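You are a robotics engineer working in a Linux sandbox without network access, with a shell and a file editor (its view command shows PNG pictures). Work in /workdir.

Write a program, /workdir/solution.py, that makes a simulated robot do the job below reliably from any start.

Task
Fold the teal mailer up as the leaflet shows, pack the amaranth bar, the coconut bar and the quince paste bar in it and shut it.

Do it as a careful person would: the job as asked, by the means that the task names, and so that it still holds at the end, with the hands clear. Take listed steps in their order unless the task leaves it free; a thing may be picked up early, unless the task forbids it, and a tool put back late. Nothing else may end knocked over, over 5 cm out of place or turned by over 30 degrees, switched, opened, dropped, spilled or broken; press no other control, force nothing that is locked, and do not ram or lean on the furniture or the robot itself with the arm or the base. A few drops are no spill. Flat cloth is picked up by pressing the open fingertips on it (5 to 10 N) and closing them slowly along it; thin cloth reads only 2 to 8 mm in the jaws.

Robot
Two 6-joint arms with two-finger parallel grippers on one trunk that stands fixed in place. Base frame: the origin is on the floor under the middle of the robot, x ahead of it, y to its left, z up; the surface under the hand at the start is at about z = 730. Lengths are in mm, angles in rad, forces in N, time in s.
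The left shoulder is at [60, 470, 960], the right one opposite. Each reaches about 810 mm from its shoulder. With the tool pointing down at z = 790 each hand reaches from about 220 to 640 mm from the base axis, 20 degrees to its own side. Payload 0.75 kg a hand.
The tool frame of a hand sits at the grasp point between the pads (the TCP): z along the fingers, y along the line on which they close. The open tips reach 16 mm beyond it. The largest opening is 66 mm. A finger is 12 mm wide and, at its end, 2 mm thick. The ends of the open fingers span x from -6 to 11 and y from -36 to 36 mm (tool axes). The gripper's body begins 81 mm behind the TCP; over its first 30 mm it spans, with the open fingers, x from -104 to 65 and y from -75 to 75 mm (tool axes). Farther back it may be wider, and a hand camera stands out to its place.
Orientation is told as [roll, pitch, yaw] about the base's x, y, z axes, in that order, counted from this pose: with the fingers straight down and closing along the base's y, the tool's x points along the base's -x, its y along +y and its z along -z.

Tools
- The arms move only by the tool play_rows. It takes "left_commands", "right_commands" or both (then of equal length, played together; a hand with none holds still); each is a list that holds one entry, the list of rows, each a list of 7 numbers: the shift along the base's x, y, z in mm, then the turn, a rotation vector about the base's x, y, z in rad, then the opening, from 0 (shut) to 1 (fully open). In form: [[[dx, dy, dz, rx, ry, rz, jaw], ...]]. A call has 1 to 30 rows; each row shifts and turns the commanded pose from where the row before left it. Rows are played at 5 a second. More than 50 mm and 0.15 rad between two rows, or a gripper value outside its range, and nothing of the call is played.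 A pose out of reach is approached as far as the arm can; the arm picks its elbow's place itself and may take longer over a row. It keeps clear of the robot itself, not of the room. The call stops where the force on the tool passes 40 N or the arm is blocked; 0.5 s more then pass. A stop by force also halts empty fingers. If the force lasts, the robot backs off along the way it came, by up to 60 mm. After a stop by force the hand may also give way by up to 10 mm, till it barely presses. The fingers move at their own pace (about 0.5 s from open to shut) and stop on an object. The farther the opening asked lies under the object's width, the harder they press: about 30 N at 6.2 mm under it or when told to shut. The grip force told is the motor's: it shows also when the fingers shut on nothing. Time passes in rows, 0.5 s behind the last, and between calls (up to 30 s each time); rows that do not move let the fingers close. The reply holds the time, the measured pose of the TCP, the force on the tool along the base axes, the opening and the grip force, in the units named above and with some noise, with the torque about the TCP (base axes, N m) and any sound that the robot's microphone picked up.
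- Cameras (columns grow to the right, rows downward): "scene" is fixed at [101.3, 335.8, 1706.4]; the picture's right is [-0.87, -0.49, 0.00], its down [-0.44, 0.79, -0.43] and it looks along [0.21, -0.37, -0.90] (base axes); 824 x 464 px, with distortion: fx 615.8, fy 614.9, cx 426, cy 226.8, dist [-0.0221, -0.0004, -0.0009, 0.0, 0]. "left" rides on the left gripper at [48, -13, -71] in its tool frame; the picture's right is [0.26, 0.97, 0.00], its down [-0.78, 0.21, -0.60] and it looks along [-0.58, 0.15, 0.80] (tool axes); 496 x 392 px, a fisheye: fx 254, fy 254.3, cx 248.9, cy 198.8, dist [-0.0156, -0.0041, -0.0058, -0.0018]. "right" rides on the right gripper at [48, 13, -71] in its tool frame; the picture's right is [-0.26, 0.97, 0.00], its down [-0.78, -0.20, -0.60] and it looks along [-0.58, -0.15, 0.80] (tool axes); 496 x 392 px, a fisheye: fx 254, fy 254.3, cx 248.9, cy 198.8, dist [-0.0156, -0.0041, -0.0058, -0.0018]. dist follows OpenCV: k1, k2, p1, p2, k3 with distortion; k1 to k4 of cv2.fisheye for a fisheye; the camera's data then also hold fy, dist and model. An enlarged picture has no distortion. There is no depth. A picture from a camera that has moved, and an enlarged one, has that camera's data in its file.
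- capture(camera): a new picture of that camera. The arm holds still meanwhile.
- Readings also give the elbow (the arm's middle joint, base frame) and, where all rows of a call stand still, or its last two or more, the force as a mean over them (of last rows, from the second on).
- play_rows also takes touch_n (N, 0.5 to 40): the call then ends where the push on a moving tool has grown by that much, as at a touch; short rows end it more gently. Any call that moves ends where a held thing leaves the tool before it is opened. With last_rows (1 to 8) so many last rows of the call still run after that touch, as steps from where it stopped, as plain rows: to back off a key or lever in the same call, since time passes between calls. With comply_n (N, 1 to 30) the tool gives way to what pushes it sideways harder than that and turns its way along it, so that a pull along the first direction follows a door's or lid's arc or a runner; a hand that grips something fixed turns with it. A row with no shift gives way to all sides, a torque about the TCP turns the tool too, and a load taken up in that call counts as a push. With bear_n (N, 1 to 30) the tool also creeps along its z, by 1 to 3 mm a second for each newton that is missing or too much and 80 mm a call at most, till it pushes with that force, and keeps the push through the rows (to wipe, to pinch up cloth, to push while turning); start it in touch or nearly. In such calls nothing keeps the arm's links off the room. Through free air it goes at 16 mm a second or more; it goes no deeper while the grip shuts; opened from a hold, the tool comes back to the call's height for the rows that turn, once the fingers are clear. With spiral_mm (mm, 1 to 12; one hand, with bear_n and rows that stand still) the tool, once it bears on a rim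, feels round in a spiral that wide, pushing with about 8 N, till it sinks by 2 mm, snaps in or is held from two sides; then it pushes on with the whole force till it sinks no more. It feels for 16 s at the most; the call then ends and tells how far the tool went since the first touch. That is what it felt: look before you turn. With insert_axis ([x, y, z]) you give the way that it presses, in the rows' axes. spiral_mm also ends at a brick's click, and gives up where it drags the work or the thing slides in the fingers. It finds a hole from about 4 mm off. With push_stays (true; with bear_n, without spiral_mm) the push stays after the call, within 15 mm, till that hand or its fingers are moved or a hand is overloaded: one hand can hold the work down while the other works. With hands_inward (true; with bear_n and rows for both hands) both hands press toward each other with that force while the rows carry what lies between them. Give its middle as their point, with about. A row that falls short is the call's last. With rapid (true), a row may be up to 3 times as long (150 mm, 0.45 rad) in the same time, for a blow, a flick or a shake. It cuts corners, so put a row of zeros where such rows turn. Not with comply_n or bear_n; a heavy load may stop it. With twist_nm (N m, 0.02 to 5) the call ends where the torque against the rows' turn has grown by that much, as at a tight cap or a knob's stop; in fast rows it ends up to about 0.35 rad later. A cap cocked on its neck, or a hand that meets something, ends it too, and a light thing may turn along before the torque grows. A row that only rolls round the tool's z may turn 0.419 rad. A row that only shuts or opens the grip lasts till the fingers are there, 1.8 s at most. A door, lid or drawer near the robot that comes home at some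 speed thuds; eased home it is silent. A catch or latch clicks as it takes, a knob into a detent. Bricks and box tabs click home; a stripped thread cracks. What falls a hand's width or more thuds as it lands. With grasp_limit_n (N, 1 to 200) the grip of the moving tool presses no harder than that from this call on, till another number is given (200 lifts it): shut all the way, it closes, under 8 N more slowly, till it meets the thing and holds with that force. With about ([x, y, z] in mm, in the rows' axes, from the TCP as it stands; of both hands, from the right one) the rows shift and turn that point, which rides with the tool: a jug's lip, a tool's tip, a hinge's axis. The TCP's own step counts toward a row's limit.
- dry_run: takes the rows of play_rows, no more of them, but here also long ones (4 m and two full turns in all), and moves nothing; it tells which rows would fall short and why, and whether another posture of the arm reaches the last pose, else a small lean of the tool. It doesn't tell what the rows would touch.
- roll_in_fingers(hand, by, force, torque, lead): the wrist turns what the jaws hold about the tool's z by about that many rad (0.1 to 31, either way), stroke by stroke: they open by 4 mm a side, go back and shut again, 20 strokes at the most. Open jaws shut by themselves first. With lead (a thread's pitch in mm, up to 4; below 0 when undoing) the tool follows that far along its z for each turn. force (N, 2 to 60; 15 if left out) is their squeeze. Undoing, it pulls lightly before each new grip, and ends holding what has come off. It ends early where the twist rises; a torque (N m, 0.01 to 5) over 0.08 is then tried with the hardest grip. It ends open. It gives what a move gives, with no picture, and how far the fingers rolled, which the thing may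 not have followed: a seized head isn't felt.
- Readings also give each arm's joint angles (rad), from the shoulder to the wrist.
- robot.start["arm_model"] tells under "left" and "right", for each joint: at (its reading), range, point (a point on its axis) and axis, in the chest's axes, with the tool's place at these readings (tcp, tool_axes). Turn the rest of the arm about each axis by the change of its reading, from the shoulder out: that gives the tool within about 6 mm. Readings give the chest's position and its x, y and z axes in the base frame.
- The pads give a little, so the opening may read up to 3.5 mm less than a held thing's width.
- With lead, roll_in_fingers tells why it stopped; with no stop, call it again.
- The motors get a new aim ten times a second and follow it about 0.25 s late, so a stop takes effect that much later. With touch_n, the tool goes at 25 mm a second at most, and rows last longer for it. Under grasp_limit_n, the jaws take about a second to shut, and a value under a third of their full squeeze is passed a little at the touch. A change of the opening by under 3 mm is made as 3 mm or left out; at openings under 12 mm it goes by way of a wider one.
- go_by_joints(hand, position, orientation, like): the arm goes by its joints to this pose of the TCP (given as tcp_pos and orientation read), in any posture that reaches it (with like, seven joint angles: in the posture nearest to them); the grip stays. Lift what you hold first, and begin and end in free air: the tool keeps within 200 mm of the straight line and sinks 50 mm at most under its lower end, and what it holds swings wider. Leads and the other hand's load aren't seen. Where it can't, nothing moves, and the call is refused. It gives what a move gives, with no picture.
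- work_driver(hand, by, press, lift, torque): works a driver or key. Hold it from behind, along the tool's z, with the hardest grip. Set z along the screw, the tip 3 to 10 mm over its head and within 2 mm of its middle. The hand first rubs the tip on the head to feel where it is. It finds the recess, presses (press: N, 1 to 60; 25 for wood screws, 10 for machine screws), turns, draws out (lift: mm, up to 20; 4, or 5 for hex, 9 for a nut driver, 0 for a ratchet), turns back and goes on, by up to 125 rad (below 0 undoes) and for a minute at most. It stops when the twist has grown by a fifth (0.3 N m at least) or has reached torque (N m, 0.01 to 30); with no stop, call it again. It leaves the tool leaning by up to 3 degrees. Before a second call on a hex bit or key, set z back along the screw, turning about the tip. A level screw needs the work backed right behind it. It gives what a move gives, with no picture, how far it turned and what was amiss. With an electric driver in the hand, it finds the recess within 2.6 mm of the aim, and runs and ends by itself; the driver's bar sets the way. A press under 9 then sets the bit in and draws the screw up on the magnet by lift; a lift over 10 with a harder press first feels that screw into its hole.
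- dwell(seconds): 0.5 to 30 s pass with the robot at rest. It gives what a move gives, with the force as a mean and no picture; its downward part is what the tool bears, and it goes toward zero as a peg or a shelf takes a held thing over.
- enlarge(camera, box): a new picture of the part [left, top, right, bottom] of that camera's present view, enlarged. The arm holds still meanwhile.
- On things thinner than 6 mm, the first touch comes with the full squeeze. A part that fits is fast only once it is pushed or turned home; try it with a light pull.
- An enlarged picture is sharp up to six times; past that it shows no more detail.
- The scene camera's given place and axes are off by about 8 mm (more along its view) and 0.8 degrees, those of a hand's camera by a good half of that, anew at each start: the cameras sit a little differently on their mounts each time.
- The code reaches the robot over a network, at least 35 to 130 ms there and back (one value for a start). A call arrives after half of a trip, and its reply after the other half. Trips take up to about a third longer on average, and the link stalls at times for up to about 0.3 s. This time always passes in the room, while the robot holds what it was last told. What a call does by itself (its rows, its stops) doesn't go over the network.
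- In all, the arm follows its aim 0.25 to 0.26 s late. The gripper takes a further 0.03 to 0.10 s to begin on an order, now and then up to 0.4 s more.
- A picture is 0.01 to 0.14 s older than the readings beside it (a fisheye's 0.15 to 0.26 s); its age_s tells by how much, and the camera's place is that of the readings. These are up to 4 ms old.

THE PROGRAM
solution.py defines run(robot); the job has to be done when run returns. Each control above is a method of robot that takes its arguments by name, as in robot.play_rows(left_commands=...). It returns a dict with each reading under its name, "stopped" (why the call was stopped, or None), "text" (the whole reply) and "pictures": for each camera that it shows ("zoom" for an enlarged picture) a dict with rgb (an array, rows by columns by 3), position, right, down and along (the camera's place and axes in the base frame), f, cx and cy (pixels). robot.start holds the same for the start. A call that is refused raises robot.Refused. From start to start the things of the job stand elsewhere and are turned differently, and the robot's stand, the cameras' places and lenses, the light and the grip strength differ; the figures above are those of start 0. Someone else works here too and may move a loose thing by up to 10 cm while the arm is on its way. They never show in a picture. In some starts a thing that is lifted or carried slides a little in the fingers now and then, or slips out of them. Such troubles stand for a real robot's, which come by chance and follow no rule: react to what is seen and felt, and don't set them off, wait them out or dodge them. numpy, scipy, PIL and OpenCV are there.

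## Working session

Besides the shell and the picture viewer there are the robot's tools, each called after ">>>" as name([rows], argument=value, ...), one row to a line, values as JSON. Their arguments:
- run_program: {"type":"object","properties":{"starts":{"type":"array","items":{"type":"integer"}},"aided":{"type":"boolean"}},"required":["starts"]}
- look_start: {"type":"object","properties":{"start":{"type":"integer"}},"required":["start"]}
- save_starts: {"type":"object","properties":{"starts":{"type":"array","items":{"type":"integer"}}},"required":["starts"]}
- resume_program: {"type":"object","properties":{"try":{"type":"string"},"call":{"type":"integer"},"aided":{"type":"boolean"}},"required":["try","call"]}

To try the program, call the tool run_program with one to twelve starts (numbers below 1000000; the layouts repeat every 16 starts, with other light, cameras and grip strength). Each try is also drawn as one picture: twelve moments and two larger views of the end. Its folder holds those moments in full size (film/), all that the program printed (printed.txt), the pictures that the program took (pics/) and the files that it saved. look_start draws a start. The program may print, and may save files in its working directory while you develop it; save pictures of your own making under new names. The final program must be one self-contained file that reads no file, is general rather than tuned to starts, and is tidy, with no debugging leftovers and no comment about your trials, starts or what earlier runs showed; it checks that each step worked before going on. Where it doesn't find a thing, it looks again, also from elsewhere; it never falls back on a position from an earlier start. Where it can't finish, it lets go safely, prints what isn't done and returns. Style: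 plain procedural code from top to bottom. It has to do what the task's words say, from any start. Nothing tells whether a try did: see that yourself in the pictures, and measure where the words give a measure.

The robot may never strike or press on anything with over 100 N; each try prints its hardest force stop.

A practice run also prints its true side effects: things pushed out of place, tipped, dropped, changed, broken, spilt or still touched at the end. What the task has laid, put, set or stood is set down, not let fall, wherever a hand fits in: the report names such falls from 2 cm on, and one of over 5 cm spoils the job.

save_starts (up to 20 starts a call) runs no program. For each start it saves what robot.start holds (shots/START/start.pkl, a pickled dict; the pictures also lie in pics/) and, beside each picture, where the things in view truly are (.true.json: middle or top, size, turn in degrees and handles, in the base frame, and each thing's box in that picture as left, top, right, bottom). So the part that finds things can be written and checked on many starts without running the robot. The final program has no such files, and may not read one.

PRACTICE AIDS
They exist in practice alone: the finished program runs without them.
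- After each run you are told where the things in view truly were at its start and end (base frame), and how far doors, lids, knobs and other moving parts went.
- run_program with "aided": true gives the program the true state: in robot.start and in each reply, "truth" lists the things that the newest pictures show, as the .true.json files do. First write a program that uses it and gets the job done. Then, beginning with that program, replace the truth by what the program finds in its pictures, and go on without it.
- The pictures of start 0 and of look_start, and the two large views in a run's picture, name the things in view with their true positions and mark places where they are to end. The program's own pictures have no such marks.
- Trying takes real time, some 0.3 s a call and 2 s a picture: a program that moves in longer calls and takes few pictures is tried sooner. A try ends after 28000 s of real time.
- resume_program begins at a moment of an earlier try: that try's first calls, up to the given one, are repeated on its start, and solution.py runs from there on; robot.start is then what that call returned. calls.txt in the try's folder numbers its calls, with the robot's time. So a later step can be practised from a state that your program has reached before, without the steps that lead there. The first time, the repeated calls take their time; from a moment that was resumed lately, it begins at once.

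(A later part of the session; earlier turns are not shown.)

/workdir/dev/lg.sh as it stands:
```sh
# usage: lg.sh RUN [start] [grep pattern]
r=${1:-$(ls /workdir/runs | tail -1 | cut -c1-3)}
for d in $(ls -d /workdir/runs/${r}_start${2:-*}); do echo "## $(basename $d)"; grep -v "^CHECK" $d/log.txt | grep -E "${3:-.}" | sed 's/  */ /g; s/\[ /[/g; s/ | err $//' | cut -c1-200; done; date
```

>>> run_program(starts=[17,26,31,22], aided=true)

```text
start 17: the program ran to its end; ended at 871 s after 424 calls; force stops 0; side effects: gift box front is still touched; picture: runs/058_start17/film.png
truly, at the start (base frame, mm): teal mailer middle [412.0, -172.0, 731.0], turned -144.0 degrees; amaranth bar middle [414.0, 87.0, 738.0], turned -7.0 degrees; teal mailer inside top [414.0, -175.0, 733.0], turned -144.0 degrees; coconut bar middle [298.0, 120.0, 738.0], turned 11.0 degrees; quince paste bar middle [559.0, 105.0, 738.0], turned -37.0 degrees; teal mailer right outer wall middle [320.0, -238.0, 731.0], turned to -0.0 degrees (shut 90.0, open 0.0); teal mailer front wall middle [365.0, -106.0, 731.0], turned to 0.0 degrees (shut 90.0, open 0.0); teal mailer right front ear middle [282.0, -167.0, 731.0], turned to -0.0 degrees (shut 90.0, open 0.0); teal mailer back wall middle [459.0, -238.0, 731.0], turned to -0.0 degrees (shut 90.0, open 0.0); teal mailer right wall top middle [294.0, -257.0, 731.0], turned to -0.0 degrees (shut 90.0, open 0.0); teal mailer right back ear middle [375.0, -296.0, 731.0], turned to 0.0 degrees (shut 90.0, open 0.0); teal mailer right inner wall middle [268.0, -276.0, 731.0], turned to -0.0 degrees (shut 90.0, open 0.0); teal mailer left outer wall middle [504.0, -106.0, 731.0], turned to -0.0 degrees (shut 90.0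, open 0.0); teal mailer left front ear middle [448.0, -47.0, 731.0], turned to -0.0 degrees (shut 90.0, open 0.0); teal mailer left back ear middle [542.0, -176.0, 731.0], turned to 0.0 degrees (shut 90.0, open 0.0); teal mailer lid middle [506.0, -302.0, 731.0], turned to -0.0 degrees (shut 90.0, open 0.0)
truly, at the end (base frame, mm): teal mailer middle [375.0, 42.0, 734.0], turned -94.0 degrees; amaranth bar middle [556.0, 106.0, 754.0], turned -37.0 degrees; teal mailer inside top [379.0, 42.0, 736.0], turned -94.0 degrees; coconut bar middle [556.0, 107.0, 770.0], turned -36.0 degrees; quince paste bar middle [559.0, 105.0, 738.0], turned -37.0 degrees; teal mailer left front ear middle [349.0, 124.0, 761.0], turned to 89.4 degrees (shut 90.0, open 0.0); teal mailer front wall middle [321.0, 45.0, 761.0], turned to 88.6 degrees (shut 90.0, open 0.0); teal mailer left wall top middle [377.0, 122.0, 793.0], turned to 81.8 degrees (shut 90.0, open 0.0); teal mailer left inner wall middle [378.0, 118.0, 765.0], turned to 97.4 degrees (shut 90.0, open 0.0); teal mailer left outer wall middle [379.0, 125.0, 764.0], turned to 89.6 degrees (shut 90.0, open 0.0); teal mailer left back ear middle [408.0, 120.0, 764.0], turned to 89.4 degrees (shut 90.0, open 0.0); teal mailer back wall middle [425.0, 39.0, 766.0], turned to 88.6 degrees (shut 90.0, open 0.0); teal mailer lid middle [417.0, 39.0, 844.0], turned to 8.3 degrees (shut 90.0, open 0.0); teal mailer left lid wing middle [422.0, 132.0, 845.0], turned to 0.1 degrees (shut 90.0, open 0.0); teal mailer tuck flap middle [383.0, 41.0, 894.0], turned to 80.2 degrees (shut 90.0, open 0.0); teal mailer right front ear middle [339.0, -36.0, 761.0], turned to 88.7 degrees (shut 90.0, open 0.0)
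truly, parts that move: teal mailer right outer wall turns from 90 (shut) to 0 (open) degrees: -0 at the start, -0 to 0.9 on the way, 0.4 at the end; teal mailer front wall turns from 90 (shut) to 0 (open) degrees: 0 at the start, 0 to 136 on the way, 88.6 at the end; teal mailer right front ear turns from 90 (shut) to 0 (open) degrees: -0 at the start, -3 to 148.8 on the way, 88.7 at the end; teal mailer back wall turns from 90 (shut) to 0 (open) degrees: -0 at the start, -0 to 89.4 on the way, 88.6 at the end; teal mailer right wall top turns from 90 (shut) to 0 (open) degrees: -0 at the start, -0.1 to -0 on the way, -0.1 at the end; teal mailer right back ear turns from 90 (shut) to 0 (open) degrees: 0 at the start, -1.1 to 151.5 on the way, 90.5 at the end; teal mailer right inner wall turns from 90 (shut) to 0 (open) degrees: -0 at the start, -0 to 0.1 on the way, -0 at the end; teal mailer left outer wall turns from 90 (shut) to 0 (open) degrees: -0 at the start, -0 to 91.1 on the way, 89.6 at the end
fold the right back ear: the left camera does not see the mailer as it should lie
raise the right side: the left camera does not see the mailer as it should lie
raise the right side: the left camera does not see the mailer as it should lie

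start 26: the program ran to its end; ended at 77 s after 54 calls; force stops 0; side effects: none; picture: runs/058_start26/film.png
truly, at the start (base frame, mm): teal mailer middle [424.0, -62.0, 731.0], turned 160.0 degrees; amaranth bar middle [550.0, 112.0, 738.0], turned -71.0 degrees; teal mailer inside top [423.0, -66.0, 733.0], turned 160.0 degrees; coconut bar middle [402.0, 129.0, 738.0], turned 141.0 degrees; quince paste bar middle [631.0, 82.0, 738.0], turned 107.0 degrees; teal mailer right front ear middle [356.0, 48.0, 731.0], turned to -0.0 degrees (shut 90.0, open 0.0); teal mailer front wall middle [452.0, 13.0, 731.0], turned to 0.0 degrees (shut 90.0, open 0.0); teal mailer right outer wall middle [318.0, -23.0, 731.0], turned to -0.0 degrees (shut 90.0, open 0.0); teal mailer right wall top middle [288.0, -12.0, 731.0], turned to -0.0 degrees (shut 90.0, open 0.0); teal mailer right inner wall middle [258.0, -1.0, 731.0], turned to -0.0 degrees (shut 90.0, open 0.0); teal mailer right back ear middle [301.0, -102.0, 731.0], turned to 0.0 degrees (shut 90.0, open 0.0); teal mailer right lid wing middle [281.0, -181.0, 731.0], turned to 0.0 degrees (shut 90.0, open 0.0); teal mailer back wall middle [397.0, -139.0, 731.0], turned to -0.0 degrees (shut 90.0, open 0.0); teal mailer left front ear middle [548.0, -23.0, 731.0], turned to -0.0 degrees (shut 90.0, open 0.0); teal mailer lid middle [369.0, -213.0, 731.0], turned to -0.0 degrees (shut 90.0, open 0.0); teal mailer tuck flap middle [343.0, -284.0, 731.0], turned to -0.0 degrees (shut 90.0, open 0.0)
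truly, at the end (base frame, mm): teal mailer middle [424.0, -62.0, 731.0], turned 160.0 degrees; amaranth bar middle [628.0, 85.0, 754.0], turned -73.0 degrees; teal mailer inside top [423.0, -66.0, 733.0], turned 160.0 degrees; coconut bar middle [405.0, 129.0, 738.0], turned 140.0 degrees; quince paste bar middle [631.0, 82.0, 738.0], turned 107.0 degrees; teal mailer right front ear middle [356.0, 48.0, 731.0], turned to -0.0 degrees (shut 90.0, open 0.0); teal mailer front wall middle [452.0, 13.0, 731.0], turned to 0.0 degrees (shut 90.0, open 0.0); teal mailer right outer wall middle [318.0, -23.0, 731.0], turned to -0.0 degrees (shut 90.0, open 0.0); teal mailer tuck flap middle [343.0, -284.0, 731.0], turned to -0.0 degrees (shut 90.0, open 0.0); teal mailer right wall top middle [288.0, -12.0, 731.0], turned to -0.0 degrees (shut 90.0, open 0.0); teal mailer right inner wall middle [258.0, -1.0, 731.0], turned to -0.0 degrees (shut 90.0, open 0.0); teal mailer left front ear middle [548.0, -23.0, 731.0], turned to -0.0 degrees (shut 90.0, open 0.0); teal mailer lid middle [369.0, -213.0, 731.0], turned to -0.0 degrees (shut 90.0, open 0.0); folded t-shirt middle [383.0, -485.0, 761.0], turned -89.0 degrees; teal mailer left lid wing middle [457.0, -245.0, 731.0], turned to 0.0 degrees (shut 90.0, open 0.0); teal mailer right lid wing middle [281.0, -181.0, 731.0], turned to 0.0 degrees (shut 90.0, open 0.0)
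truly, parts that move: teal mailer right front ear turns from 90 (shut) to 0 (open) degrees: -0 at the start, -0 to -0 on the way, -0 at the end; teal mailer front wall turns from 90 (shut) to 0 (open) degrees: 0 at the start, 0 to 0 on the way, 0 at the end; teal mailer right outer wall turns from 90 (shut) to 0 (open) degrees: -0 at the start, -0 to -0 on the way, -0 at the end; teal mailer right wall top turns from 90 (shut) to 0 (open) degrees: -0 at the start, -0 to -0 on the way, -0 at the end; teal mailer right inner wall turns from 90 (shut) to 0 (open) degrees: -0 at the start, -0 to -0 on the way, -0 at the end; teal mailer right back ear turns from 90 (shut) to 0 (open) degrees: 0 at the start, 0 to 0 on the way, 0 at the end; teal mailer right lid wing turns from 90 (shut) to 0 (open) degrees: 0 at the start, 0 to 0 on the way, 0 at the end; teal mailer back wall turns from 90 (shut) to 0 (open) degrees: -0 at the start, -0 to -0 on the way, -0 at the end
make room on the table: a move was cut short (stopped in row 5 (left hand): the held thing left the tool; the commanded pose is now the measured one)

start 31: the program ran to its end; ended at 577 s after 273 calls; force stops 1, the hardest at 40 N; side effects: gift box front is still touched; picture: runs/058_start31/film.png
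truly, at the start (base frame, mm): teal mailer middle [295.0, -45.0, 731.0], turned -120.0 degrees; amaranth bar middle [446.0, 204.0, 738.0], turned -85.0 degrees; teal mailer inside top [299.0, -47.0, 733.0], turned -120.0 degrees; coconut bar middle [249.0, 225.0, 738.0], turned -98.0 degrees; quince paste bar middle [563.0, 185.0, 738.0], turned 134.0 degrees; teal mailer back wall middle [366.0, -85.0, 731.0], turned to -0.0 degrees (shut 90.0, open 0.0); teal mailer right back ear middle [314.0, -173.0, 731.0], turned to 0.0 degrees (shut 90.0, open 0.0); teal mailer lid middle [435.0, -124.0, 731.0], turned to -0.0 degrees (shut 90.0, open 0.0); teal mailer left back ear middle [415.0, 5.0, 731.0], turned to 0.0 degrees (shut 90.0, open 0.0); teal mailer right outer wall middle [239.0, -143.0, 731.0], turned to -0.0 degrees (shut 90.0, open 0.0); teal mailer right lid wing middle [389.0, -205.0, 731.0], turned to 0.0 degrees (shut 90.0, open 0.0); teal mailer left lid wing middle [481.0, -43.0, 731.0], turned to 0.0 degrees (shut 90.0, open 0.0); teal mailer left outer wall middle [351.0, 54.0, 731.0], turned to -0.0 degrees (shut 90.0, open 0.0); teal mailer right wall top middle [223.0, -171.0, 731.0], turned to -0.0 degrees (shut 90.0, open 0.0); teal mailer front wall middle [225.0, -5.0, 731.0], turned to 0.0 degrees (shut 90.0, open 0.0); teal mailer tuck flap middle [500.0, -162.0, 731.0], turned to -0.0 degrees (shut 90.0, open 0.0)
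truly, at the end (base frame, mm): teal mailer middle [358.0, -53.0, 732.0], turned -90.0 degrees; amaranth bar middle [446.0, 204.0, 738.0], turned -85.0 degrees; teal mailer inside top [362.0, -53.0, 733.0], turned -90.0 degrees; coconut bar middle [249.0, 225.0, 738.0], turned -98.0 degrees; quince paste bar middle [563.0, 185.0, 738.0], turned 134.0 degrees; teal mailer front wall middle [304.0, -53.0, 761.0], turned to 85.6 degrees (shut 90.0, open 0.0); teal mailer left front ear middle [304.0, 50.0, 759.0], turned to -0.6 degrees (shut 90.0, open 0.0); teal mailer left outer wall middle [357.0, 60.0, 732.0], turned to 0.1 degrees (shut 90.0, open 0.0); teal mailer back wall middle [416.0, -53.0, 760.0], turned to 76.3 degrees (shut 90.0, open 0.0); teal mailer left wall top middle [357.0, 93.0, 732.0], turned to 0.3 degrees (shut 90.0, open 0.0); teal mailer left back ear middle [416.0, 50.0, 759.0], turned to -1.1 degrees (shut 90.0, open 0.0); teal mailer lid middle [427.0, -53.0, 839.0], turned to 9.2 degrees (shut 90.0, open 0.0); teal mailer left lid wing middle [427.0, 41.0, 839.0], turned to 0.1 degrees (shut 90.0, open 0.0); teal mailer right front ear middle [304.0, -155.0, 759.0], turned to -0.6 degrees (shut 90.0, open 0.0); teal mailer tuck flap middle [405.0, -53.0, 891.0], turned to 87.4 degrees (shut 90.0, open 0.0); teal mailer left inner wall middle [357.0, 125.0, 732.0], turned to 0.0 degrees (shut 90.0, open 0.0)
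truly, parts that move: teal mailer back wall turns from 90 (shut) to 0 (open) degrees: -0 at the start, -0 to 77.8 on the way, 76.3 at the end; teal mailer right back ear turns from 90 (shut) to 0 (open) degrees: 0 at the start, -1.1 to 0.1 on the way, -1.1 at the end; teal mailer lid turns from 90 (shut) to 0 (open) degrees: -0 at the start, -0.3 to 22.5 on the way, 9.2 at the end; teal mailer left back ear turns from 90 (shut) to 0 (open) degrees: 0 at the start, -7.9 to 0.1 on the way, -1.1 at the end; teal mailer right outer wall turns from 90 (shut) to 0 (open) degrees: -0 at the start, -0 to 0.5 on the way, 0 at the end; teal mailer right lid wing turns from 90 (shut) to 0 (open) degrees: 0 at the start, 0 to 0.1 on the way, 0.1 at the end; teal mailer left lid wing turns from 90 (shut) to 0 (open) degrees: 0 at the start, 0 to 0.1 on the way, 0.1 at the end; teal mailer left outer wall turns from 90 (shut) to 0 (open) degrees: -0 at the start, -0 to 0.4 on the way, 0.1 at the end
raise the front: a move was cut short (stopped in row 11 (left hand): the force on the tool passed its limit at 40 N (the readings are from after the stop); the commanded pose is now the measured one)
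fold the right back ear: the left camera does not see the mailer as it should lie
fold the right back ear: the left camera does not see the mailer as it should lie

start 22: the program ran to its end; ended at 498 s after 236 calls; force stops 0; side effects: gift box front is still touched; picture: runs/058_start22/film.png
truly, at the start (base frame, mm): teal mailer middle [335.0, -59.0, 731.0], turned -71.0 degrees; amaranth bar middle [461.0, 186.0, 738.0], turned 88.0 degrees; teal mailer inside top [339.0, -57.0, 733.0], turned -71.0 degrees; coconut bar middle [308.0, 216.0, 738.0], turned -100.0 degrees; quince paste bar middle [589.0, 168.0, 738.0], turned 136.0 degrees; teal mailer front wall middle [259.0, -85.0, 731.0], turned to 0.0 degrees (shut 90.0, open 0.0); teal mailer back wall middle [412.0, -32.0, 731.0], turned to -0.0 degrees (shut 90.0, open 0.0); teal mailer right outer wall middle [372.0, -166.0, 731.0], turned to -0.0 degrees (shut 90.0, open 0.0); teal mailer right front ear middle [294.0, -181.0, 731.0], turned to -0.0 degrees (shut 90.0, open 0.0); teal mailer right back ear middle [444.0, -130.0, 731.0], turned to 0.0 degrees (shut 90.0, open 0.0); teal mailer right wall top middle [383.0, -197.0, 731.0], turned to -0.0 degrees (shut 90.0, open 0.0); teal mailer left outer wall middle [299.0, 48.0, 731.0], turned to -0.0 degrees (shut 90.0, open 0.0); teal mailer left front ear middle [227.0, 12.0, 731.0], turned to -0.0 degrees (shut 90.0, open 0.0); teal mailer left back ear middle [377.0, 64.0, 731.0], turned to 0.0 degrees (shut 90.0, open 0.0); teal mailer right inner wall middle [393.0, -227.0, 731.0], turned to -0.0 degrees (shut 90.0, open 0.0); teal mailer lid middle [487.0, -6.0, 731.0], turned to -0.0 degrees (shut 90.0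, open 0.0)
truly, at the end (base frame, mm): teal mailer middle [359.0, -56.0, 732.0], turned -91.0 degrees; amaranth bar middle [461.0, 186.0, 738.0], turned 88.0 degrees; teal mailer inside top [363.0, -56.0, 733.0], turned -91.0 degrees; coconut bar middle [356.0, 248.0, 738.0], turned -26.0 degrees; quince paste bar middle [589.0, 168.0, 738.0], turned 136.0 degrees; teal mailer front wall middle [306.0, -56.0, 761.0], turned to 86.0 degrees (shut 90.0, open 0.0); teal mailer left front ear middle [306.0, 47.0, 759.0], turned to -1.2 degrees (shut 90.0, open 0.0); teal mailer left outer wall middle [360.0, 57.0, 732.0], turned to 0.1 degrees (shut 90.0, open 0.0); teal mailer back wall middle [418.0, -57.0, 760.0], turned to 76.8 degrees (shut 90.0, open 0.0); teal mailer left wall top middle [361.0, 90.0, 732.0], turned to 0.3 degrees (shut 90.0, open 0.0); teal mailer left back ear middle [419.0, 46.0, 759.0], turned to -1.2 degrees (shut 90.0, open 0.0); teal mailer lid middle [428.0, -57.0, 839.0], turned to 9.0 degrees (shut 90.0, open 0.0); teal mailer left lid wing middle [429.0, 37.0, 839.0], turned to 0.1 degrees (shut 90.0, open 0.0); teal mailer right front ear middle [304.0, -158.0, 759.0], turned to -1.2 degrees (shut 90.0, open 0.0); teal mailer left inner wall middle [361.0, 122.0, 732.0], turned to 0.0 degrees (shut 90.0, open 0.0); teal mailer tuck flap middle [406.0, -57.0, 893.0], turned to 84.0 degrees (shut 90.0, open 0.0)
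truly, parts that move: teal mailer front wall turns from 90 (shut) to 0 (open) degrees: 0 at the start, 0 to 135.8 on the way, 86 at the end; teal mailer back wall turns from 90 (shut) to 0 (open) degrees: -0 at the start, -0 to 78.3 on the way, 76.8 at the end; teal mailer right outer wall turns from 90 (shut) to 0 (open) degrees: -0 at the start, -0 to 0.2 on the way, 0 at the end; teal mailer right front ear turns from 90 (shut) to 0 (open) degrees: -0 at the start, -2.6 to -0 on the way, -1.2 at the end; teal mailer right back ear turns from 90 (shut) to 0 (open) degrees: 0 at the start, -1.2 to 0.1 on the way, -1.2 at the end; teal mailer right wall top turns from 90 (shut) to 0 (open) degrees: -0 at the start, -0.1 to -0 on the way, -0 at the end; teal mailer left outer wall turns from 90 (shut) to 0 (open) degrees: -0 at the start, -0 to 0.2 on the way, 0.1 at the end; teal mailer left front ear turns from 90 (shut) to 0 (open) degrees: -0 at the start, -2.6 to -0 on the way, -1.2 at the end
make room on the table: a move was cut short (stopped in row 15 (left hand): the held thing left the tool; the commanded pose is now the measured one)
fold the right back ear: the left camera does not see the mailer as it should lie
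fold the right back ear: the left camera does not see the mailer as it should lie
```

```bash
cd /workdir; sh dev/lg.sh 058 17
```

```text
## 058_start17
STEP 0 find the mailer
STEP 1 make room on the table
[24 t=39] saw qui [558. 105.] 143 1.36 true [559, 105, 738] -37 t0
[26 t=42] saw ama [414. 87.] 173 1.21 true [414, 87, 738] -7 t0
[30 t=49] ama gripped true [415, 87, 738] -6 t0 tip [416. 87. 734.] w 34.0 g 5.8 (412,-172,-144,t0) 
[35 t=55] ama down true [556, 106, 754] -37 t0 tip [557. 105. 750.] w 34.2 g 5.7 (412,-172,-144,t0) 
[38 t=59] ama left true [556, 106, 754] -37 t0 tip [545. 114. 835.] w 43.2 g 0.1 (412,-172,-144,t0) 
[44 t=66] saw ama [556. 107.] 143 1.22 true [556, 106, 754] -37 t0
[46 t=70] saw coc [300. 119.] 11 1.15 true [298, 120, 738] 11 t0
[51 t=78] coc gripped true [299, 115, 738] 11 t0 tip [301. 115. 737.] w 31.7 g 3.3 (412,-172,-144,t0) 
[56 t=85] coc down true [556, 107, 770] -36 t0 tip [558. 106. 768.] w 31.7 g 4.1 (412,-172,-144,t0) 
[59 t=89] coc left true [556, 107, 770] -36 t0 tip [546. 111. 856.] w 40.7 g 0.1 (412,-172,-144,t0) 
STEP 2 crease the tuck flap
[81 t=122] dragged 0.5 0.5 est (350,-124,-123) (350,-123,-124,t0) 
[90 t=138] dragged 1 1 est (289,-75,-96) (289,-74,-96,t0) 
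[99 t=151] dragged 1 1 est (288,-65,-90) (288,-64,-90,t0) 
[101 t=155] look l 119 0.86 [2 0 0] (288,-64,-90,t0)
[105 t=164] look r 133 0.9 [0 0 1] (288,-64,-90,t0)
[110 t=172] prising tuck=34 (283,-57,-93,t0) tip [36 214 36] miss [10 -2 -7] F [-3 17 0] w 66.1
[112 t=174] prised tuck=12 (283,-57,-93,t0) tip [27 234 41] miss [1 1 -1] F [5 -8 1] w 65.9
[114 t=175] look r 111 0.9 [-6 7 1] (283,-57,-93,t0)
[118 t=183] bent tuck=158 (283,-57,-93,t0) tip [29 139 27] miss [1 -3 -2] F [-3 3 4] w 66.1
[122 t=187] look r 110 0.91 [-2 0 1] (283,-57,-93,t0) tuck=86
STEP 3 lift the lid off the table
[125 t=191] look l 132 0.9 [0 0 0] (282,-55,-93,t0)
[129 t=197] look r 217 0.86 [2 3 1] (281,-54,-93,t0)
[135 t=207] prising back=29 lid=13 (280,-53,-94,t0) tip [30 145 106] miss [4 -2 -3] F [-3 10 -2] w 66.1
[137 t=208] prised back=8 lid=0 (280,-53,-94,t0) tip [27 165 108] miss [1 1 0] F [4 -7 0] w 65.9
[139 t=210] look r 223 0.95 [-1 1 2] (280,-53,-94,t0)
[142 t=217] bent back=70 lid=10 (280,-53,-94,t0) tip [27 57 150] miss [1 1 1] F [-3 7 -1] w 66.1
[145 t=221] look r 185 0.93 [0 -1 2] (280,-53,-94,t0) back=29 lid=1
STEP 4 raise the front
[156 t=241] dragged 1 1 est (363,-55,-93) (363,-54,-93,t0) 
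[165 t=254] dragged 1 1 est (384,-57,-91) (384,-56,-91,t0) 
[167 t=258] look l 85 0.83 [2 -1 0] (384,-56,-91,t0) back=26
[171 t=267] look r 145 0.88 [-2 1 0] (384,-56,-91,t0)
[176 t=275] prising (386,-55,-90,t0) tip [44 -54 42] miss [7 9 -4] F [1 -1 -4] w 65.9
[178 t=277] prised (386,-55,-90,t0) tip [36 -81 45] miss [-1 0 -1] F [-5 3 -3] w 65.9
[180 t=278] look r 157 0.91 [0 -3 0] (386,-55,-90,t0)
[186 t=289] bent (387,-55,-89,t0) tip [40 15 41] miss [2 1 -3] F [3 -4 2] w 65.9
[190 t=323] look r 180 0.89 [-1 -1 0] (387,-54,-89,t0)
[195 t=333] prising (389,-54,-87,t0) tip [46 -57 46] miss [8 8 -4] F [1 -1 -4] w 65.9
[197 t=335] prised (389,-54,-87,t0) tip [37 -82 49] miss [-1 0 0] F [-4 3 -1] w 65.9
[199 t=336] look r 146 0.87 [-1 -3 0] (389,-54,-87,t0)
[205 t=347] bent (391,-54,-86,t0) tip [40 14 41] miss [2 1 -3] F [4 -4 1] w 65.9
[209 t=381] look r 181 0.9 [-2 -2 0] (390,-54,-86,t0)
[214 t=391] prising (391,-55,-86,t0) tip [44 -56 47] miss [6 9 -2] F [1 0 -4] w 65.9
[216 t=393] prised (391,-55,-86,t0) tip [36 -80 50] miss [-2 1 1] F [-5 3 -4] w 65.9
[218 t=394] look r 143 0.88 [-1 -1 0] (391,-55,-86,t0)
[224 t=406] bent front=132 (395,-53,-85,t0) tip [36 14 45] miss [-2 0 1] F [2 -4 5] w 65.9
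[228 t=440] look r 208 0.87 [-1 -6 0] (395,-54,-84,t0) front=81
STEP 5 raise the back
[238 t=456] dragged 1 1 est (383,-55,-90) (383,-54,-90,t0) 
[241 t=464] look l 124 0.97 [2 -1 0] (383,-54,-90,t0)
[246 t=473] look r 114 0.9 [1 1 0] (383,-54,-90,t0)
[249 t=482] bent LBear=-5 lid=22 (383,-54,-90,t0) tip [12 -95 71] miss [1 3 -1] F [-1 4 3] w 66.1
[254 t=528] look r 99 0.98 [-3 1 1] (382,-53,-90,t0) front=78 back=77 LBear=-1 lid=9 tuck=80
STEP 6 fold the right back ear
[259 t=542] look l 48 0.92 [3 2 0] (380,-51,-89,t0)
[265 t=549] look l 26 0.93 [0 2 1] (361,-53,-91,t0) front=86
[265 t=549] AMISS fold the right back ear | the left camera does not see the mailer as it should lie | at ['fold_ear', 'hold_front', 'look']
[276 t=569] look l 47 0.96 [3 0 0] (362,-53,-91,t0) front=81
[280 t=574] look l 30 1.0 [-1 3 1] (356,-53,-91,t0) front=86
[282 t=579] look r 134 0.88 [-2 5 2] (356,-53,-91,t0)
[285 t=586] bent back=66 RBear=149 (356,-53,-91,t0) tip [47 39 38] miss [-1 -1 0] F [4 -4 2] w 0.0
[289 t=605] look r 180 0.86 [1 2 0] (356,-52,-91,t0) RBear=91
[290 t=605] look r 181 0.86 [0 0 0] (356,-52,-91,t0)
STEP 7 fold the right front ear
[294 t=611] look l 30 0.97 [0 0 0] (368,-53,-90,t0)
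[296 t=613] look r 157 0.9 [-2 4 0] (368,-53,-90,t0)
[299 t=619] bent RFear=149 (368,-52,-90,t0) tip [51 -24 36] miss [1 4 1] F [5 -2 3] w 0.0
[303 t=638] look r 221 0.96 [2 -1 0] (368,-52,-90,t0) RFear=89
STEP 8 fold the left back ear
[310 t=653] look r 101 0.96 [-5 -5 0] (372,-55,-90,t0) front=81
[314 t=658] look r 35 0.95 [0 2 1] (368,-55,-90,t0) front=86 back=68
[317 t=667] look l 165 0.95 [3 0 2] (367,-56,-90,t0)
[320 t=673] bent back=62 LBear=154 (367,-56,-90,t0) tip [-48 46 38] miss [-1 0 -1] F [-4 -3 3] w 0.0
[324 t=692] look l 182 0.85 [-1 2 0] (367,-56,-90,t0) back=64 LBear=93
[325 t=692] look l 186 0.88 [0 0 0] (367,-56,-90,t0)
STEP 9 fold the left front ear
[327 t=697] look l 174 0.87 [1 0 0] (367,-57,-90,t0)
[330 t=703] bent LFear=139 (367,-57,-90,t0) tip [-52 -24 35] miss [-2 3 -1] F [-5 -2 2] w 0.0
[334 t=722] look l 196 0.94 [-2 0 0] (367,-57,-90,t0) LFear=84 | err LFear=6
STEP 10 set the back upright
[341 t=735] look l 122 0.85 [-2 0 0] (367,-57,-90,t0) back=84 | err LFear=6
STEP 11 raise the left side
[344 t=742] look l 118 0.94 [1 0 -1] (367,-57,-90,t0) | err LFear=6
[349 t=750] prising Louter=3 Ltop=16 Linner=36 (368,-59,-91,t0) tip [-161 -29 48] miss [1 -2 -4] F [-6 -2 2] w 40.3
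[351 t=752] prised Louter=0 Ltop=3 Linner=14 (368,-59,-91,t0) tip [-179 -26 55] miss [-1 1 -1] F [4 3 -3] w 40.0
[354 t=759] up Louter=90 LFear=90 Ltop=17 Linner=36 (368,-59,-91,t0) tip [-29 -26 98] miss [-1 -1 2] F [-5 -3 2] w 40.0
[358 t=766] look l 259 0.94 [-1 0 0] (368,-59,-91,t0) Louter=49 LFear=84 Ltop=6 Linner=18
STEP 12 roll the left side over
[360 t=770] look l 123 0.89 [0 -2 0] (367,-59,-91,t0)
[363 t=776] landed Louter=90 LFear=90 Ltop=9 Linner=20 (367,-59,-91,t0) tip [-88 -17 80] miss [-1 0 0] F [-5 -2 2] w 27.9
[365 t=778] plunge Ltop=21 Linner=36 (367,-59,-91,t0) tip [-84 -17 69] miss [0 0 2] F [-3 -1 8] w 28.3
[367 t=780] plunge Louter=82 LFear=88 LBear=94 Ltop=76 (367,-59,-91,t0) tip [-86 -18 54] miss [-3 0 -2] F [1 2 10] w 28.4
[369 t=781] plunge Louter=90 LBear=112 (367,-59,-91,t0) tip [-78 -18 54] miss [4 -1 8] F [-2 -1 15] w 24.3
[371 t=783] plunge LFear=107 LBear=114 Linner=38 (367,-59,-91,t0) tip [-73 -18 54] miss [6 0 17] F [-7 -5 20] w 21.4
[373 t=785] plunge back=88 LFear=89 LBear=89 Ltop=98 Linner=58 (367,-59,-91,t0) tip [-75 -20 29] miss [0 -2 -1] F [-3 -2 3] w 25.9
[375 t=787] plunge (367,-59,-91,t0) tip [-71 -19 14] miss [0 -1 1] F [-5 -3 4] w 29.2
 TEXT 376 stopped in row 6 (left hand): the held thing left the tool; the commanded pose is now the measured one
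[380 t=792] snapped back=84 Ltop=71 Linner=103 (367,-59,-90,t0) tip [-78 -20 15] miss [0 0 0] F [1 1 -2] w 13.1
[385 t=799] pinch Ltop=73 Linner=107 (366,-58,-90,t0) tip [-81 -22 14] miss [-1 -2 -4] F [13 6 18] w 8.5
 TEXT 388 heard: click
[389 t=803] pinch Ltop=82 Linner=99 (365,-58,-89,t0) tip [-81 -23 13] miss [-1 -3 -5] F [25 8 21] w 8.5
[393 t=810] look l 80 0.92 [-1 4 -1] (366,-59,-90,t1) front=88 back=88 | err LFear=-6
STEP 13 raise the right side
[403 t=837] look l 38 0.93 [4 -2 0] (368,-57,-90,t0) | err LFear=-6
[409 t=846] look l 27 1.0 [1 0 0] (375,42,-94,t0) | err LFear=-6
[409 t=846] AMISS raise the right side | the left camera does not see the mailer as it should lie | at ['raise_side', 'hold_front', 'look']
[420 t=866] look l 37 0.93 [3 0 0] (374,43,-94,t0) | err LFear=-6
[424 t=871] look l 27 1.0 [-1 0 0] (375,42,-94,t3) | err LFear=-6
[424 t=871] AMISS raise the right side | the left camera does not see the mailer as it should lie | at ['raise_side', 'hold_front', 'look']
HALTED
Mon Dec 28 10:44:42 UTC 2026
```

```bash
cd /workdir; sh dev/lg.sh 058 26; sh dev/lg.sh 058 22 | head -32;  sh dev/lg.sh 058 31 | sed -n '/STEP 4/,$p'
```

```text
## 058_start26
STEP 0 find the mailer
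STEP 1 make room on the table
[24 t=38] saw qui [634. 78.] 105 1.31 true [631, 82, 738] 107 t0
[26 t=40] saw ama [557. 107.] 108 1.25 true [550, 112, 738] -71 t0
[31 t=47] ama gripped true [551, 112, 738] -71 t0 tip [558. 105. 738.] w 36.7 g 5.1 (424,-62,160,t0) 
[36 t=52] ama down true [630, 85, 755] -73 t1 tip [637. 77. 755.] w 36.7 g 4.8 (424,-62,160,t0) 
[39 t=56] ama left true [628, 85, 754] -73 t0 tip [606. 120. 825.] w 45.6 g 0.0 (424,-62,160,t0) 
[45 t=64] saw coc [407. 127.] 140 1.32 true [402, 129, 738] 141 t0
[50 t=70] coc gripped true [403, 129, 738] 141 t0 tip [412. 125. 735.] w 31.9 g 3.5 (424,-62,160,t0) 
 TEXT 51 stopped in row 5 (left hand): the held thing left the tool; the commanded pose is now the measured one
[51 t=74] AMISS make room on the table | a move was cut short (stopped in row 5 (left hand): the held thing left the tool; the commanded pose is now the measured one) | at ['clear_work_zone', 'move_ba
Traceback (most recent call last):
 File "solution.py", line 1815, in attempt
 step(*details)
 ~~~~^^^^^^^^^^
 File "solution.py", line 1723, in clear_work_zone
 move_bar(name, bars, chain(free_places(name, bars, table, zone, LEVEL_LEANS[0]),
 ~~~~~~~~^^^^^^^^^^^^^^^^^^^^^^^^^^^^^^^^^^^^^^^^^^^^^^^^^^^^^^^^^^^^^^^^^^^^^^^^
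 File "solution.py", line 1706, in move_bar
 lift(LEFT, height, 12)
 ~~~~^^^^^^^^^^^^^^^^^^
 File "solution.py", line 396, in lift
 move(hand, tip_pose(hand)[0] + height * UP, step=step)
 ~~~~^^^^^^^^^^^^^^^^^^^^^^^^^^^^^^^^^^^^^^^^^^^^^^^^^^
 File "solution.py", line 339, in move
 play({hand: [row for tip in tips or [None] for row in rows_to(hand, tip, **how)]})
 ~~~~^^^^^^^^^^^^^^^^^^^^^^^^^^^^^^^^^^^^^^^^^^^^^^^^^^^^^^^^^^^^^^^^^^^^^^^^^^^^^^
 File "solution.py", line 335, in play
 raise Amiss(f'a move was cut short ({world.reply["stopped"] or "out of reach"})')
<run_path>.Amiss: a move was cut short (stopped in row 5 (left hand): the held thing left the tool; the commanded pose is now the measured one)
During handling of the above exception, another exception occurred:
Traceback (most recent call last):
 File "solution.py", line 1903, in run
 try: body(Spy(robot))
 ~~~~^^^^^^^^^^^^
 File "solution.py", line 1914, in body
 begin(robot); steps()
 ~~~~~^^
 File "solution.py", line 1899, in steps
 if not attempt(*step): return note('FAILED', i)
 ~~~~~~~^^^^^^^
 File "solution.py", line 1820, in attempt
 clear_hands()
 ~~~~~~~~~~~^^
 File "solution.py", line 1807, in clear_hands
 stand_by(hand)
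 ~~~~~~~~^^^^^^
 File "solution.py", line 1163, in stand_by
 travel(hand, at(*own(hand, 200, -35, 160)), tool(hand, 30, 0, 135))
 ~~~~~~^^^^^^^^^^^^^^^^^^^^^^^^^^^^^^^^^^^^^^^^^^^^^^^^^^^^^^^^^^^^^
 File "solution.py", line 379, in travel
 travel_both({hand: (tip, turn, jaw)})
 ~~~~~~~~~~~^^^^^^^^^^^^^^^^^^^^^^^^^^
 File "solution.py", line 383, in travel_both
 play({hand: rows_by_joints(hand, *goal) for hand, goal in goals.items()})
 ~~~~~~~~~~~~~~^^^^^^^^^^^^^
 File "solution.py", line 370, in rows_by_joints
 start, goal = arm.joints, joints_for(hand, tip, turn)
 ~~~~~~~~~~^^^^^^^^^^^^^^^^^
 File "solution.py", line 244, in joints_for
 raise Amiss(f'a place is out of the {hand} arm\'s reach')
<run_path>.Amiss: a place is out of the left arm's reach
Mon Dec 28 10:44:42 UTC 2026
## 058_start22
STEP 0 find the mailer
STEP 1 make room on the table
[24 t=38] saw coc [314. 215.] 80 1.32 true [308, 216, 738] -100 t0
[28 t=44] coc gripped true [311, 215, 738] -100 t0 tip [315. 214. 733.] w 31.7 g 5.0 (335,-59,-71,t0) 
 TEXT 30 stopped in row 15 (left hand): the held thing left the tool; the commanded pose is now the measured one
[30 t=50] AMISS make room on the table | a move was cut short (stopped in row 15 (left hand): the held thing left the tool; the commanded pose is now the measured one) | at ['clear_work_zone', 'move_b
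STEP 2 crease the tuck flap
[50 t=78] dragged 1 1 est (301,-58,-86) (297,-57,-86,t0) 
[59 t=90] dragged 1 1 est (287,-61,-89) (283,-59,-89,t0) 
[61 t=93] look l 105 0.88 [0 2 0] (283,-59,-89,t0)
[65 t=102] look r 139 0.99 [2 -1 1] (283,-59,-89,t0)
[71 t=112] prising tuck=26 (276,-51,-93,t0) tip [39 217 29] miss [13 0 -13] F [-2 17 -2] w 66.0
[73 t=113] prised tuck=7 (276,-51,-93,t0) tip [28 234 42] miss [2 1 -1] F [4 -8 1] w 65.6
[75 t=114] look r 107 0.96 [-8 7 1] (276,-51,-93,t0)
[82 t=125] bent tuck=156 (276,-51,-93,t0) tip [30 140 26] miss [2 -2 -3] F [-2 3 4] w 65.9
[86 t=130] look r 101 0.94 [-2 1 1] (276,-51,-93,t0) tuck=84
STEP 3 lift the lid off the table
[89 t=134] look l 104 0.9 [0 1 -1] (274,-48,-93,t0)
[93 t=139] look r 161 0.9 [3 0 2] (274,-48,-93,t0)
[98 t=148] prising back=28 lid=14 (273,-48,-93,t0) tip [29 146 105] miss [4 -1 -4] F [-5 10 -1] w 66.0
[100 t=149] prised back=7 lid=0 (273,-48,-93,t0) tip [26 164 108] miss [0 0 0] F [4 -7 1] w 65.6
[102 t=151] look r 202 0.95 [0 1 2] (273,-48,-93,t0)
[105 t=158] bent back=70 lid=10 (273,-48,-93,t0) tip [26 57 149] miss [1 0 -1] F [-4 6 -1] w 65.8
[108 t=162] look r 162 0.83 [0 -1 2] (273,-48,-93,t0) back=30 lid=1
STEP 4 raise the front
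[119 t=181] dragged 1 1 est (374,-59,-90) (370,-57,-90,t0) 
[121 t=185] look l 62 0.81 [0 0 1] (370,-57,-90,t0) back=26
[125 t=193] look r 157 0.95 [1 2 -1] (369,-57,-90,t0)
[130 t=202] prising (374,-55,-88,t0) tip [41 -52 45] miss [4 11 -2] F [0 -1 -4] w 65.7
[132 t=204] prised (374,-55,-88,t0) tip [38 -79 44] miss [0 1 -2] F [-5 3 -3] w 65.7
[134 t=205] look r 153 0.91 [-1 -6 0] (374,-55,-88,t0)
STEP 4 raise the front
[110 t=178] dragged 1 1 est (349,-49,-99) (349,-48,-98,t0) 
[119 t=191] dragged 1 1 est (363,-53,-97) (363,-52,-97,t0) 
[128 t=205] dragged 1 1 est (371,-55,-93) (370,-55,-92,t0) 
[137 t=218] dragged 1 1 est (387,-57,-90) (387,-56,-90,t0) 
[139 t=221] look l 57 0.9 [2 0 1] (387,-56,-90,t0) back=25
[143 t=229] look r 152 0.91 [-2 1 0] (387,-56,-90,t0)
 TEXT 148 stopped in row 11 (left hand): the force on the tool passed its limit at 40 N (the readings are from after the stop); the commanded pose is now the measured one
[148 t=239] AMISS raise the front | a move was cut short (stopped in row 11 (left hand): the force on the tool passed its limit at 40 N (the readings are from after the stop); the comman | at ['raise_
[160 t=268] look l 54 0.86 [1 0 0] (389,-55,-88,t0)
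[164 t=276] look r 150 0.89 [-2 1 0] (389,-55,-88,t0)
[170 t=285] prising (391,-55,-87,t0) tip [43 -54 44] miss [5 10 -3] F [0 1 -3] w 65.8
[172 t=287] prised (391,-55,-87,t0) tip [38 -80 46] miss [0 1 0] F [-4 3 -3] w 65.8
[174 t=288] look r 152 0.89 [0 -3 0] (391,-55,-87,t0)
[180 t=299] bent (392,-55,-87,t0) tip [39 15 41] miss [2 1 -2] F [2 -3 1] w 65.8
[184 t=333] look r 149 0.8 [0 -1 0] (391,-54,-86,t0)
[189 t=342] prising (393,-54,-86,t0) tip [44 -56 47] miss [6 8 -3] F [1 0 -2] w 65.8
[191 t=344] prised (393,-54,-86,t0) tip [38 -81 49] miss [0 1 0] F [-4 3 -2] w 65.8
[193 t=345] look r 125 0.83 [-1 -1 -1] (393,-54,-86,t0)
[199 t=356] bent front=6 (397,-53,-84,t0) tip [40 14 41] miss [2 0 -2] F [3 -4 1] w 65.8
[203 t=390] look r 161 0.85 [0 -6 0] (397,-53,-84,t0)
[209 t=400] prising front=42 (397,-53,-84,t0) tip [40 -63 44] miss [2 2 -5] F [1 -6 -3] w 66.0
[211 t=402] prised front=17 (397,-53,-84,t0) tip [38 -81 48] miss [0 1 -1] F [-4 3 -3] w 65.8
[213 t=403] look r 123 0.87 [-1 0 0] (397,-53,-84,t0)
[217 t=410] bent front=135 (397,-53,-84,t0) tip [35 13 45] miss [-3 0 2] F [2 -7 5] w 66.0
[221 t=444] look r 180 0.87 [0 0 0] (397,-53,-84,t0) front=82
STEP 5 raise the back
[231 t=461] dragged 1 1 est (385,-57,-89) (384,-56,-89,t0) 
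[234 t=468] look l 91 0.97 [1 0 0] (384,-56,-89,t0)
[239 t=478] look r 111 0.9 [1 0 1] (384,-56,-89,t0)
[242 t=486] bent lid=22 LBear=-5 (384,-56,-89,t0) tip [11 -96 73] miss [0 2 0] F [-1 4 3] w 66.0
[247 t=532] look r 86 0.98 [-1 0 1] (384,-56,-89,t0) back=78 lid=10 LBear=-1 front=80
STEP 6 fold the right back ear
[252 t=546] look l 39 0.97 [2 2 0] (383,-54,-88,t0)
[258 t=552] look l 12 0.86 [-1 1 0] (362,-52,-90,t0) front=86 | err front=-5
[258 t=552] AMISS fold the right back ear | the left camera does not see the mailer as it should lie | at ['fold_ear', 'hold_front', 'look']
[269 t=572] look l 37 1.0 [1 0 0] (361,-52,-90,t0) front=82
[273 t=576] look l 14 1.0 [-1 1 0] (358,-53,-90,t0) front=86
[273 t=576] AMISS fold the right back ear | the left camera does not see the mailer as it should lie | at ['fold_ear', 'hold_front', 'look']
HALTED
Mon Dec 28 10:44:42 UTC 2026
```

```bash
cd /workdir; ls dev/src_old; grep -n "def raise_front" -A28 dev/src_old/*.py | cut -d- -f3- | cut -c1-170; grep -n "def prise" -A26 dev/src_old/*.py | cut -d- -f3- | cut -c1-170; ls runs/058_start17/pics | sed -n 30,60p | tr '\n' ' '; cat dev/mont.py
```

```text
a_geom.py
b_arm.py
c_see.py
d_track.py
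e_drag.py
f_fold.py
g_sides.py
h_lid.py
i_bars.py
dev/src_old/f_fold.py:37:def prise(hand, creases, panel, edge, top, force):
    """Push on a flat panel's edge and carry it up; once it has slipped off, it stays a little raised."""
    outward = np.cross(UP, PANELS[panel].axis)
    parts = np.linspace(0, 1, 7)
    poses = [{crease: part * top / len(creases) for crease in creases} for part in parts]
    way = [on_panel(panel, edge, angles) for angles in poses]
    frames = [box.turn @ panel_frames({**box.angles, **angles})[panel][0] for angles in poses]
    toe_to_edge(hand, way[0], frames[0] @ outward, force)
    swing(hand, way[1:], [force * frame @ (.2 * part * UP - (1 + .3 * part) * outward)
                          for part, frame in zip(parts[1:], frames[1:])], 6)
    move(hand, way[-1] + frames[-1] @ (12 * outward - 12 * UP) - toe(arms[hand].turn, arms[hand].jaw), push=np.zeros(3), step=14)


def behind(hand, panel, edge, angles, depth):
    """Where the lower finger's end is when it lies `depth` behind a panel's edge, and the way it pushes."""
    frame = box.turn @ panel_frames({**box.angles, **angles})[panel][0]
    inward, normal = frame @ np.cross(PANELS[panel].axis, UP), frame[:, 2]
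    along = arms[hand].turn[:, 2] - frame @ PANELS[panel].axis * (arms[hand].turn[:, 2] @ frame @ PANELS[panel].axis)
    point = on_panel(panel, edge, angles) + depth * (unit(along) if along @ normal < 0 else inward)
    return np.array([*point[:2], max(point[2], box.centre[2] + 1)]), normal


def touching(panel, point, angles, turn, gap=0, fingers=(-1, 1)):
    """Where a finger's end is, or both shut, when it lies against a panel's outside and ends over this point."""
    edges = np.array([(x, side * y, -up) for up in range(0, 64, 3) for side in fingers
                      for x in (-5 - .339 * up, 5 + .209 * up) for y in (.088 * up, 1 + .408 * up)])
    edges = edges @ turn.T @ box.turn @ panel_frames({**box.angles, **angles})[panel][0] + point
032_left.png 037_left.json 037_left.png 043_left.json 043_left.png 046_left.json 046_left.png 049_left.json 049_left.png 051_left.json 051_left.png 054_left.json 054_left.png 056_left.json 056_left.png 063_left.json 063_left.png 069_left.json 069_left.png 073_left.json 073_left.png 075_left.json 075_left.png 077_left.json 077_left.png 080_left.json 080_left.png 082_left.json 082_left.png 085_left.json 085_left.png import sys,glob,re
from PIL import Image, ImageDraw
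# usage: mont.py run cols width pattern...
run=sorted(glob.glob(f'/workdir/runs/{sys.argv[1]}*'))[-1]; cols=int(sys.argv[2]); w=int(sys.argv[3])
fs=[]
for p in sys.argv[4:]: fs+=sorted(glob.glob(f'{run}/{p}'))
ims=[Image.open(f).convert('RGB') for f in fs]
ims=[i.resize((w,round(i.height*w/i.width)),Image.LANCZOS) for i in ims]
h=max(i.height for i in ims); rows=(len(ims)+cols-1)//cols
W=Image.new('RGB',(w*cols,h*rows))
for k,(i,f) in enumerate(zip(ims,fs)):
    ImageDraw.Draw(i).text((3,3),f.split('/')[-1][:-4],fill=(255,0,0),font_size=14); W.paste(i,(k%cols*w,k//cols*h))
W.save('/tmp/a.png'); print(len(fs),W.size)
```

```bash
cd /workdir; for r in runs/0{2,3,4,5}*; do if grep -q "front" $r/log.txt 2>/dev/null; then n=$(grep -c "pris" $r/log.txt); [ $n -gt 0 ] && echo "$r $(grep -E 'pris.*(front|Front)|front.*pris' $r/log.txt | head -2 | sed 's/  */ /g' | cut -c1-140 | tr '\n' '|')"; fi; done | head -30; sh dev/lg.sh 058 22 | sed -n '33,60p'
```

```text
runs/028_start15 [124 t=188] prised (209) | est [378.9 -59.9] -90.9 back=25 tuck=103 front=2 | true [379.0, -58.0] -90.0 0 back=25 tuck=103 front=2|
runs/030_start15 [124 t=190] prised (212) | est [380.3 -59.5] -90.4 back=25 tuck=103 front=4 | true [380.0, -58.0] -90.0 0 back=25 tuck=103 front=4|
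runs/035_start15 [226 t=491] prised (153) | est [366.4 -46.6] -87.4 LFear=89 LBear=92 tuck=104 lid=9 front=82 back=84 RFear=78 RBear=88 | true [366.0, -45.0]|
runs/036_start15 [225 t=491] prise top (98) | est [369.5 -47.8] -89.7 RFear=78 front=82 RBear=88 back=85 LFear=89 LBear=92 tuck=104 lid=9 | true [368.0, -46.|[227 t=492] prised (131) | est [368.5 -47.9] -89.8 RFear=78 front=82 RBear=88 back=84 LFear=89 LBear=92 tuck=104 lid=8 | true [368.0, -46.0]|
runs/037_start15 [226 t=492] prise top (127) | est [368.8 -48.8] -90.0 RFear=78 front=82 RBear=88 back=85 LFear=89 LBear=92 tuck=104 lid=9 | true [368.0, -47|[228 t=494] prised (133) | est [368.6 -49. ] -90.0 RFear=78 front=82 RBear=88 back=85 lid=9 LFear=89 LBear=92 Ltop=2 Linner=-2 tuck=104 | tr|
runs/038_start15 [228 t=492] prising (141) | est [368.5 -49.4] -90.1 RFear=78 front=82 RBear=88 back=85 LFear=89 LBear=92 tuck=104 lid=9 | true [368.0, -48.0|[231 t=493] prising (157) | est [368.6 -49.4] -90.1 RFear=78 front=82 RBear=88 back=85 LFear=89 LBear=92 tuck=104 lid=9 | true [368.0, -48.0|
runs/039_start15 [227 t=492] prising (132) | est [367.7 -48.3] -89.2 RFear=78 front=82 RBear=88 back=85 LFear=89 LBear=92 tuck=104 lid=9 | true [367.0, -47.0|[230 t=494] prised (130) | est [367.5 -48.2] -89.2 RFear=78 front=82 RBear=88 back=85 lid=9 LFear=89 LBear=92 tuck=104 | true [367.0, -47.0]|
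runs/041_start15 [227 t=493] prising (111) | est [368.1 -48.8] -89.7 RFear=78 front=82 RBear=88 back=85 LFear=89 LBear=92 tuck=104 lid=9 | true [368.0, -47.0|[230 t=494] prised (138) | est [368. -48.7] -89.7 RFear=78 front=82 RBear=88 back=85 lid=9 LFear=89 LBear=92 Linner=15 tuck=104 | true [368.|
runs/048_start15 
runs/050_start15 [226 t=488] prised Linner=12 front=87 [365.0, -57.0] -90.0 0 tip [-177.6 -26.5 55.4] miss [ 0.3 0.9 -0.5] F [ 5 3 -2] w 40.0|
runs/058_start17 
runs/058_start22 [171 t=318] prising front=2 (380,-56,-83,t0) tip [ 40 -54 50] miss [ 2 10 0] F [ 0 -1 -3] w 65.7|
runs/058_start31 [148 t=239] AMISS raise the front | a move was cut short (stopped in row 11 (left hand): the force on the tool passed its limit at 40 N (the|[209 t=400] prising front=42 (397,-53,-84,t0) tip [ 40 -63 44] miss [ 2 2 -5] F [ 1 -6 -3] w 66.0|
[141 t=216] bent (375,-55,-88,t0) tip [37 18 44] miss [0 4 0] F [4 -3 2] w 65.7
[145 t=250] look r 140 0.8 [0 -2 0] (375,-55,-88,t0)
[150 t=260] prising (377,-55,-86,t0) tip [42 -54 49] miss [4 11 -1] F [1 -1 -3] w 65.7
[152 t=261] prised (377,-55,-86,t0) tip [38 -82 50] miss [0 0 1] F [-5 3 -2] w 65.7
[154 t=262] look r 128 0.89 [-2 -3 0] (377,-55,-86,t0)
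[161 t=274] bent (378,-55,-86,t0) tip [39 15 42] miss [1 2 -2] F [4 -4 1] w 65.7
[165 t=308] look r 150 0.87 [-1 -1 0] (377,-55,-86,t0)
[171 t=318] prising front=2 (380,-56,-83,t0) tip [40 -54 50] miss [2 10 0] F [0 -1 -3] w 65.7
[173 t=320] prised (380,-56,-83,t0) tip [37 -81 50] miss [-1 0 1] F [-5 3 -3] w 65.7
[175 t=321] look r 125 0.89 [-4 -3 0] (380,-56,-83,t0)
[182 t=333] bent front=132 (384,-54,-83,t0) tip [36 14 46] miss [-1 0 2] F [2 -6 4] w 65.7
[186 t=366] look r 170 0.86 [1 -4 -1] (384,-54,-83,t0) front=81
STEP 5 raise the back
[196 t=383] dragged 1 1 est (379,-59,-90) (375,-57,-90,t0) 
[199 t=390] look l 91 0.95 [1 2 1] (375,-57,-90,t0)
[204 t=399] look r 90 0.87 [3 -3 -1] (375,-57,-90,t0)
[207 t=408] bent LBear=-5 lid=22 (375,-57,-90,t0) tip [12 -96 73] miss [1 2 0] F [0 3 3] w 65.9
[212 t=454] look r 84 1.0 [-2 1 1] (375,-57,-90,t0) front=78 back=78 LBear=-1 lid=9
STEP 6 fold the right back ear
[217 t=468] look l 75 1.0 [-1 3 -1] (373,-54,-90,t0)
[221 t=472] look l 12 0.75 [1 0 0] (365,-56,-90,t0) front=86 | err front=-9
[221 t=472] look l 13 0.76 [-4 0 1] (365,-56,-90,t0) | err front=-9
[221 t=472] look l 11 0.69 [-4 1 1] (365,-56,-90,t0) | err front=-8
[221 t=472] AMISS fold the right back ear | the left camera does not see the mailer as it should lie | at ['fold_ear', 'hold_front', 'look']
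[232 t=493] look l 70 1.0 [0 1 0] (364,-56,-90,t0) front=81
[236 t=498] look l 15 0.94 [-2 1 0] (359,-56,-91,t0) front=86 | err front=-5
[236 t=498] AMISS fold the right back ear | the left camera does not see the mailer as it should lie | at ['fold_ear', 'hold_front', 'look']
HALTED
```

```bash
cd /workdir; grep -n "def raise_front" -A24 dev/src_old/f_fold.py | cut -c1-170; grep -n "def toe_to_edge" -A12 dev/src_old/f_fold.py | cut -c1-170; grep -n "def crease_flap\|def fold_flap" -A30 dev/src_old/f_fold.py | cut -c1-170; ls runs/058_start17/pics | grep right.png | tr '\n' ' '
```

```text
20:def toe_to_edge(hand, edge, out, force):
21-    """Set the lower finger on the table outside an edge and slide it in till it pushes on the edge."""
22-    arm = arms[hand]
23-    reach, foot = toe(arm.turn, arm.jaw), np.array([*edge[:2], box.centre[2] - HALF_CARD])
24-    place_tip(hand, foot + 8 * out + 8 * UP - reach)
25-    arm.offset = arm.offset + (foot[2] - reach[2] - touch_down(hand, foot + 8 * out - reach, 2.5)) * UP
26-    play({hand: rows_to(hand, push=-6 * UP) + rows_to(hand, foot - reach, push=-2.5 * out - 6 * UP, step=4)
27-          + rows_to(hand, push=-force * out - 6 * UP)})
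28-
29-
30-def swing(hand, way, pushes, step=9):
31-    """Lead the lower finger's end through these points."""
32-    reach = toe(arms[hand].turn, arms[hand].jaw)
000_right.png 015_right.png 018_right.png 020_right.png 126_right.png 131_right.png 134_right.png 136_right.png 141_right.png 145_right.png 153_right.png 160_right.png 162_right.png 164_right.png 167_right.png 171_right.png 199_right.png 205_right.png 207_right.png 209_right.png 216_right.png 221_right.png 226_right.png 228_right.png 230_right.png 237_right.png 242_right.png 247_right.png 249_right.png 251_right.png 258_right.png 263_right.png 281_right.png 285_right.png 291_right.png 320_right.png 323_right.png 328_right.png 329_right.png 335_right.png 338_right.png 343_right.png 350_right.png 354_right.png 
```

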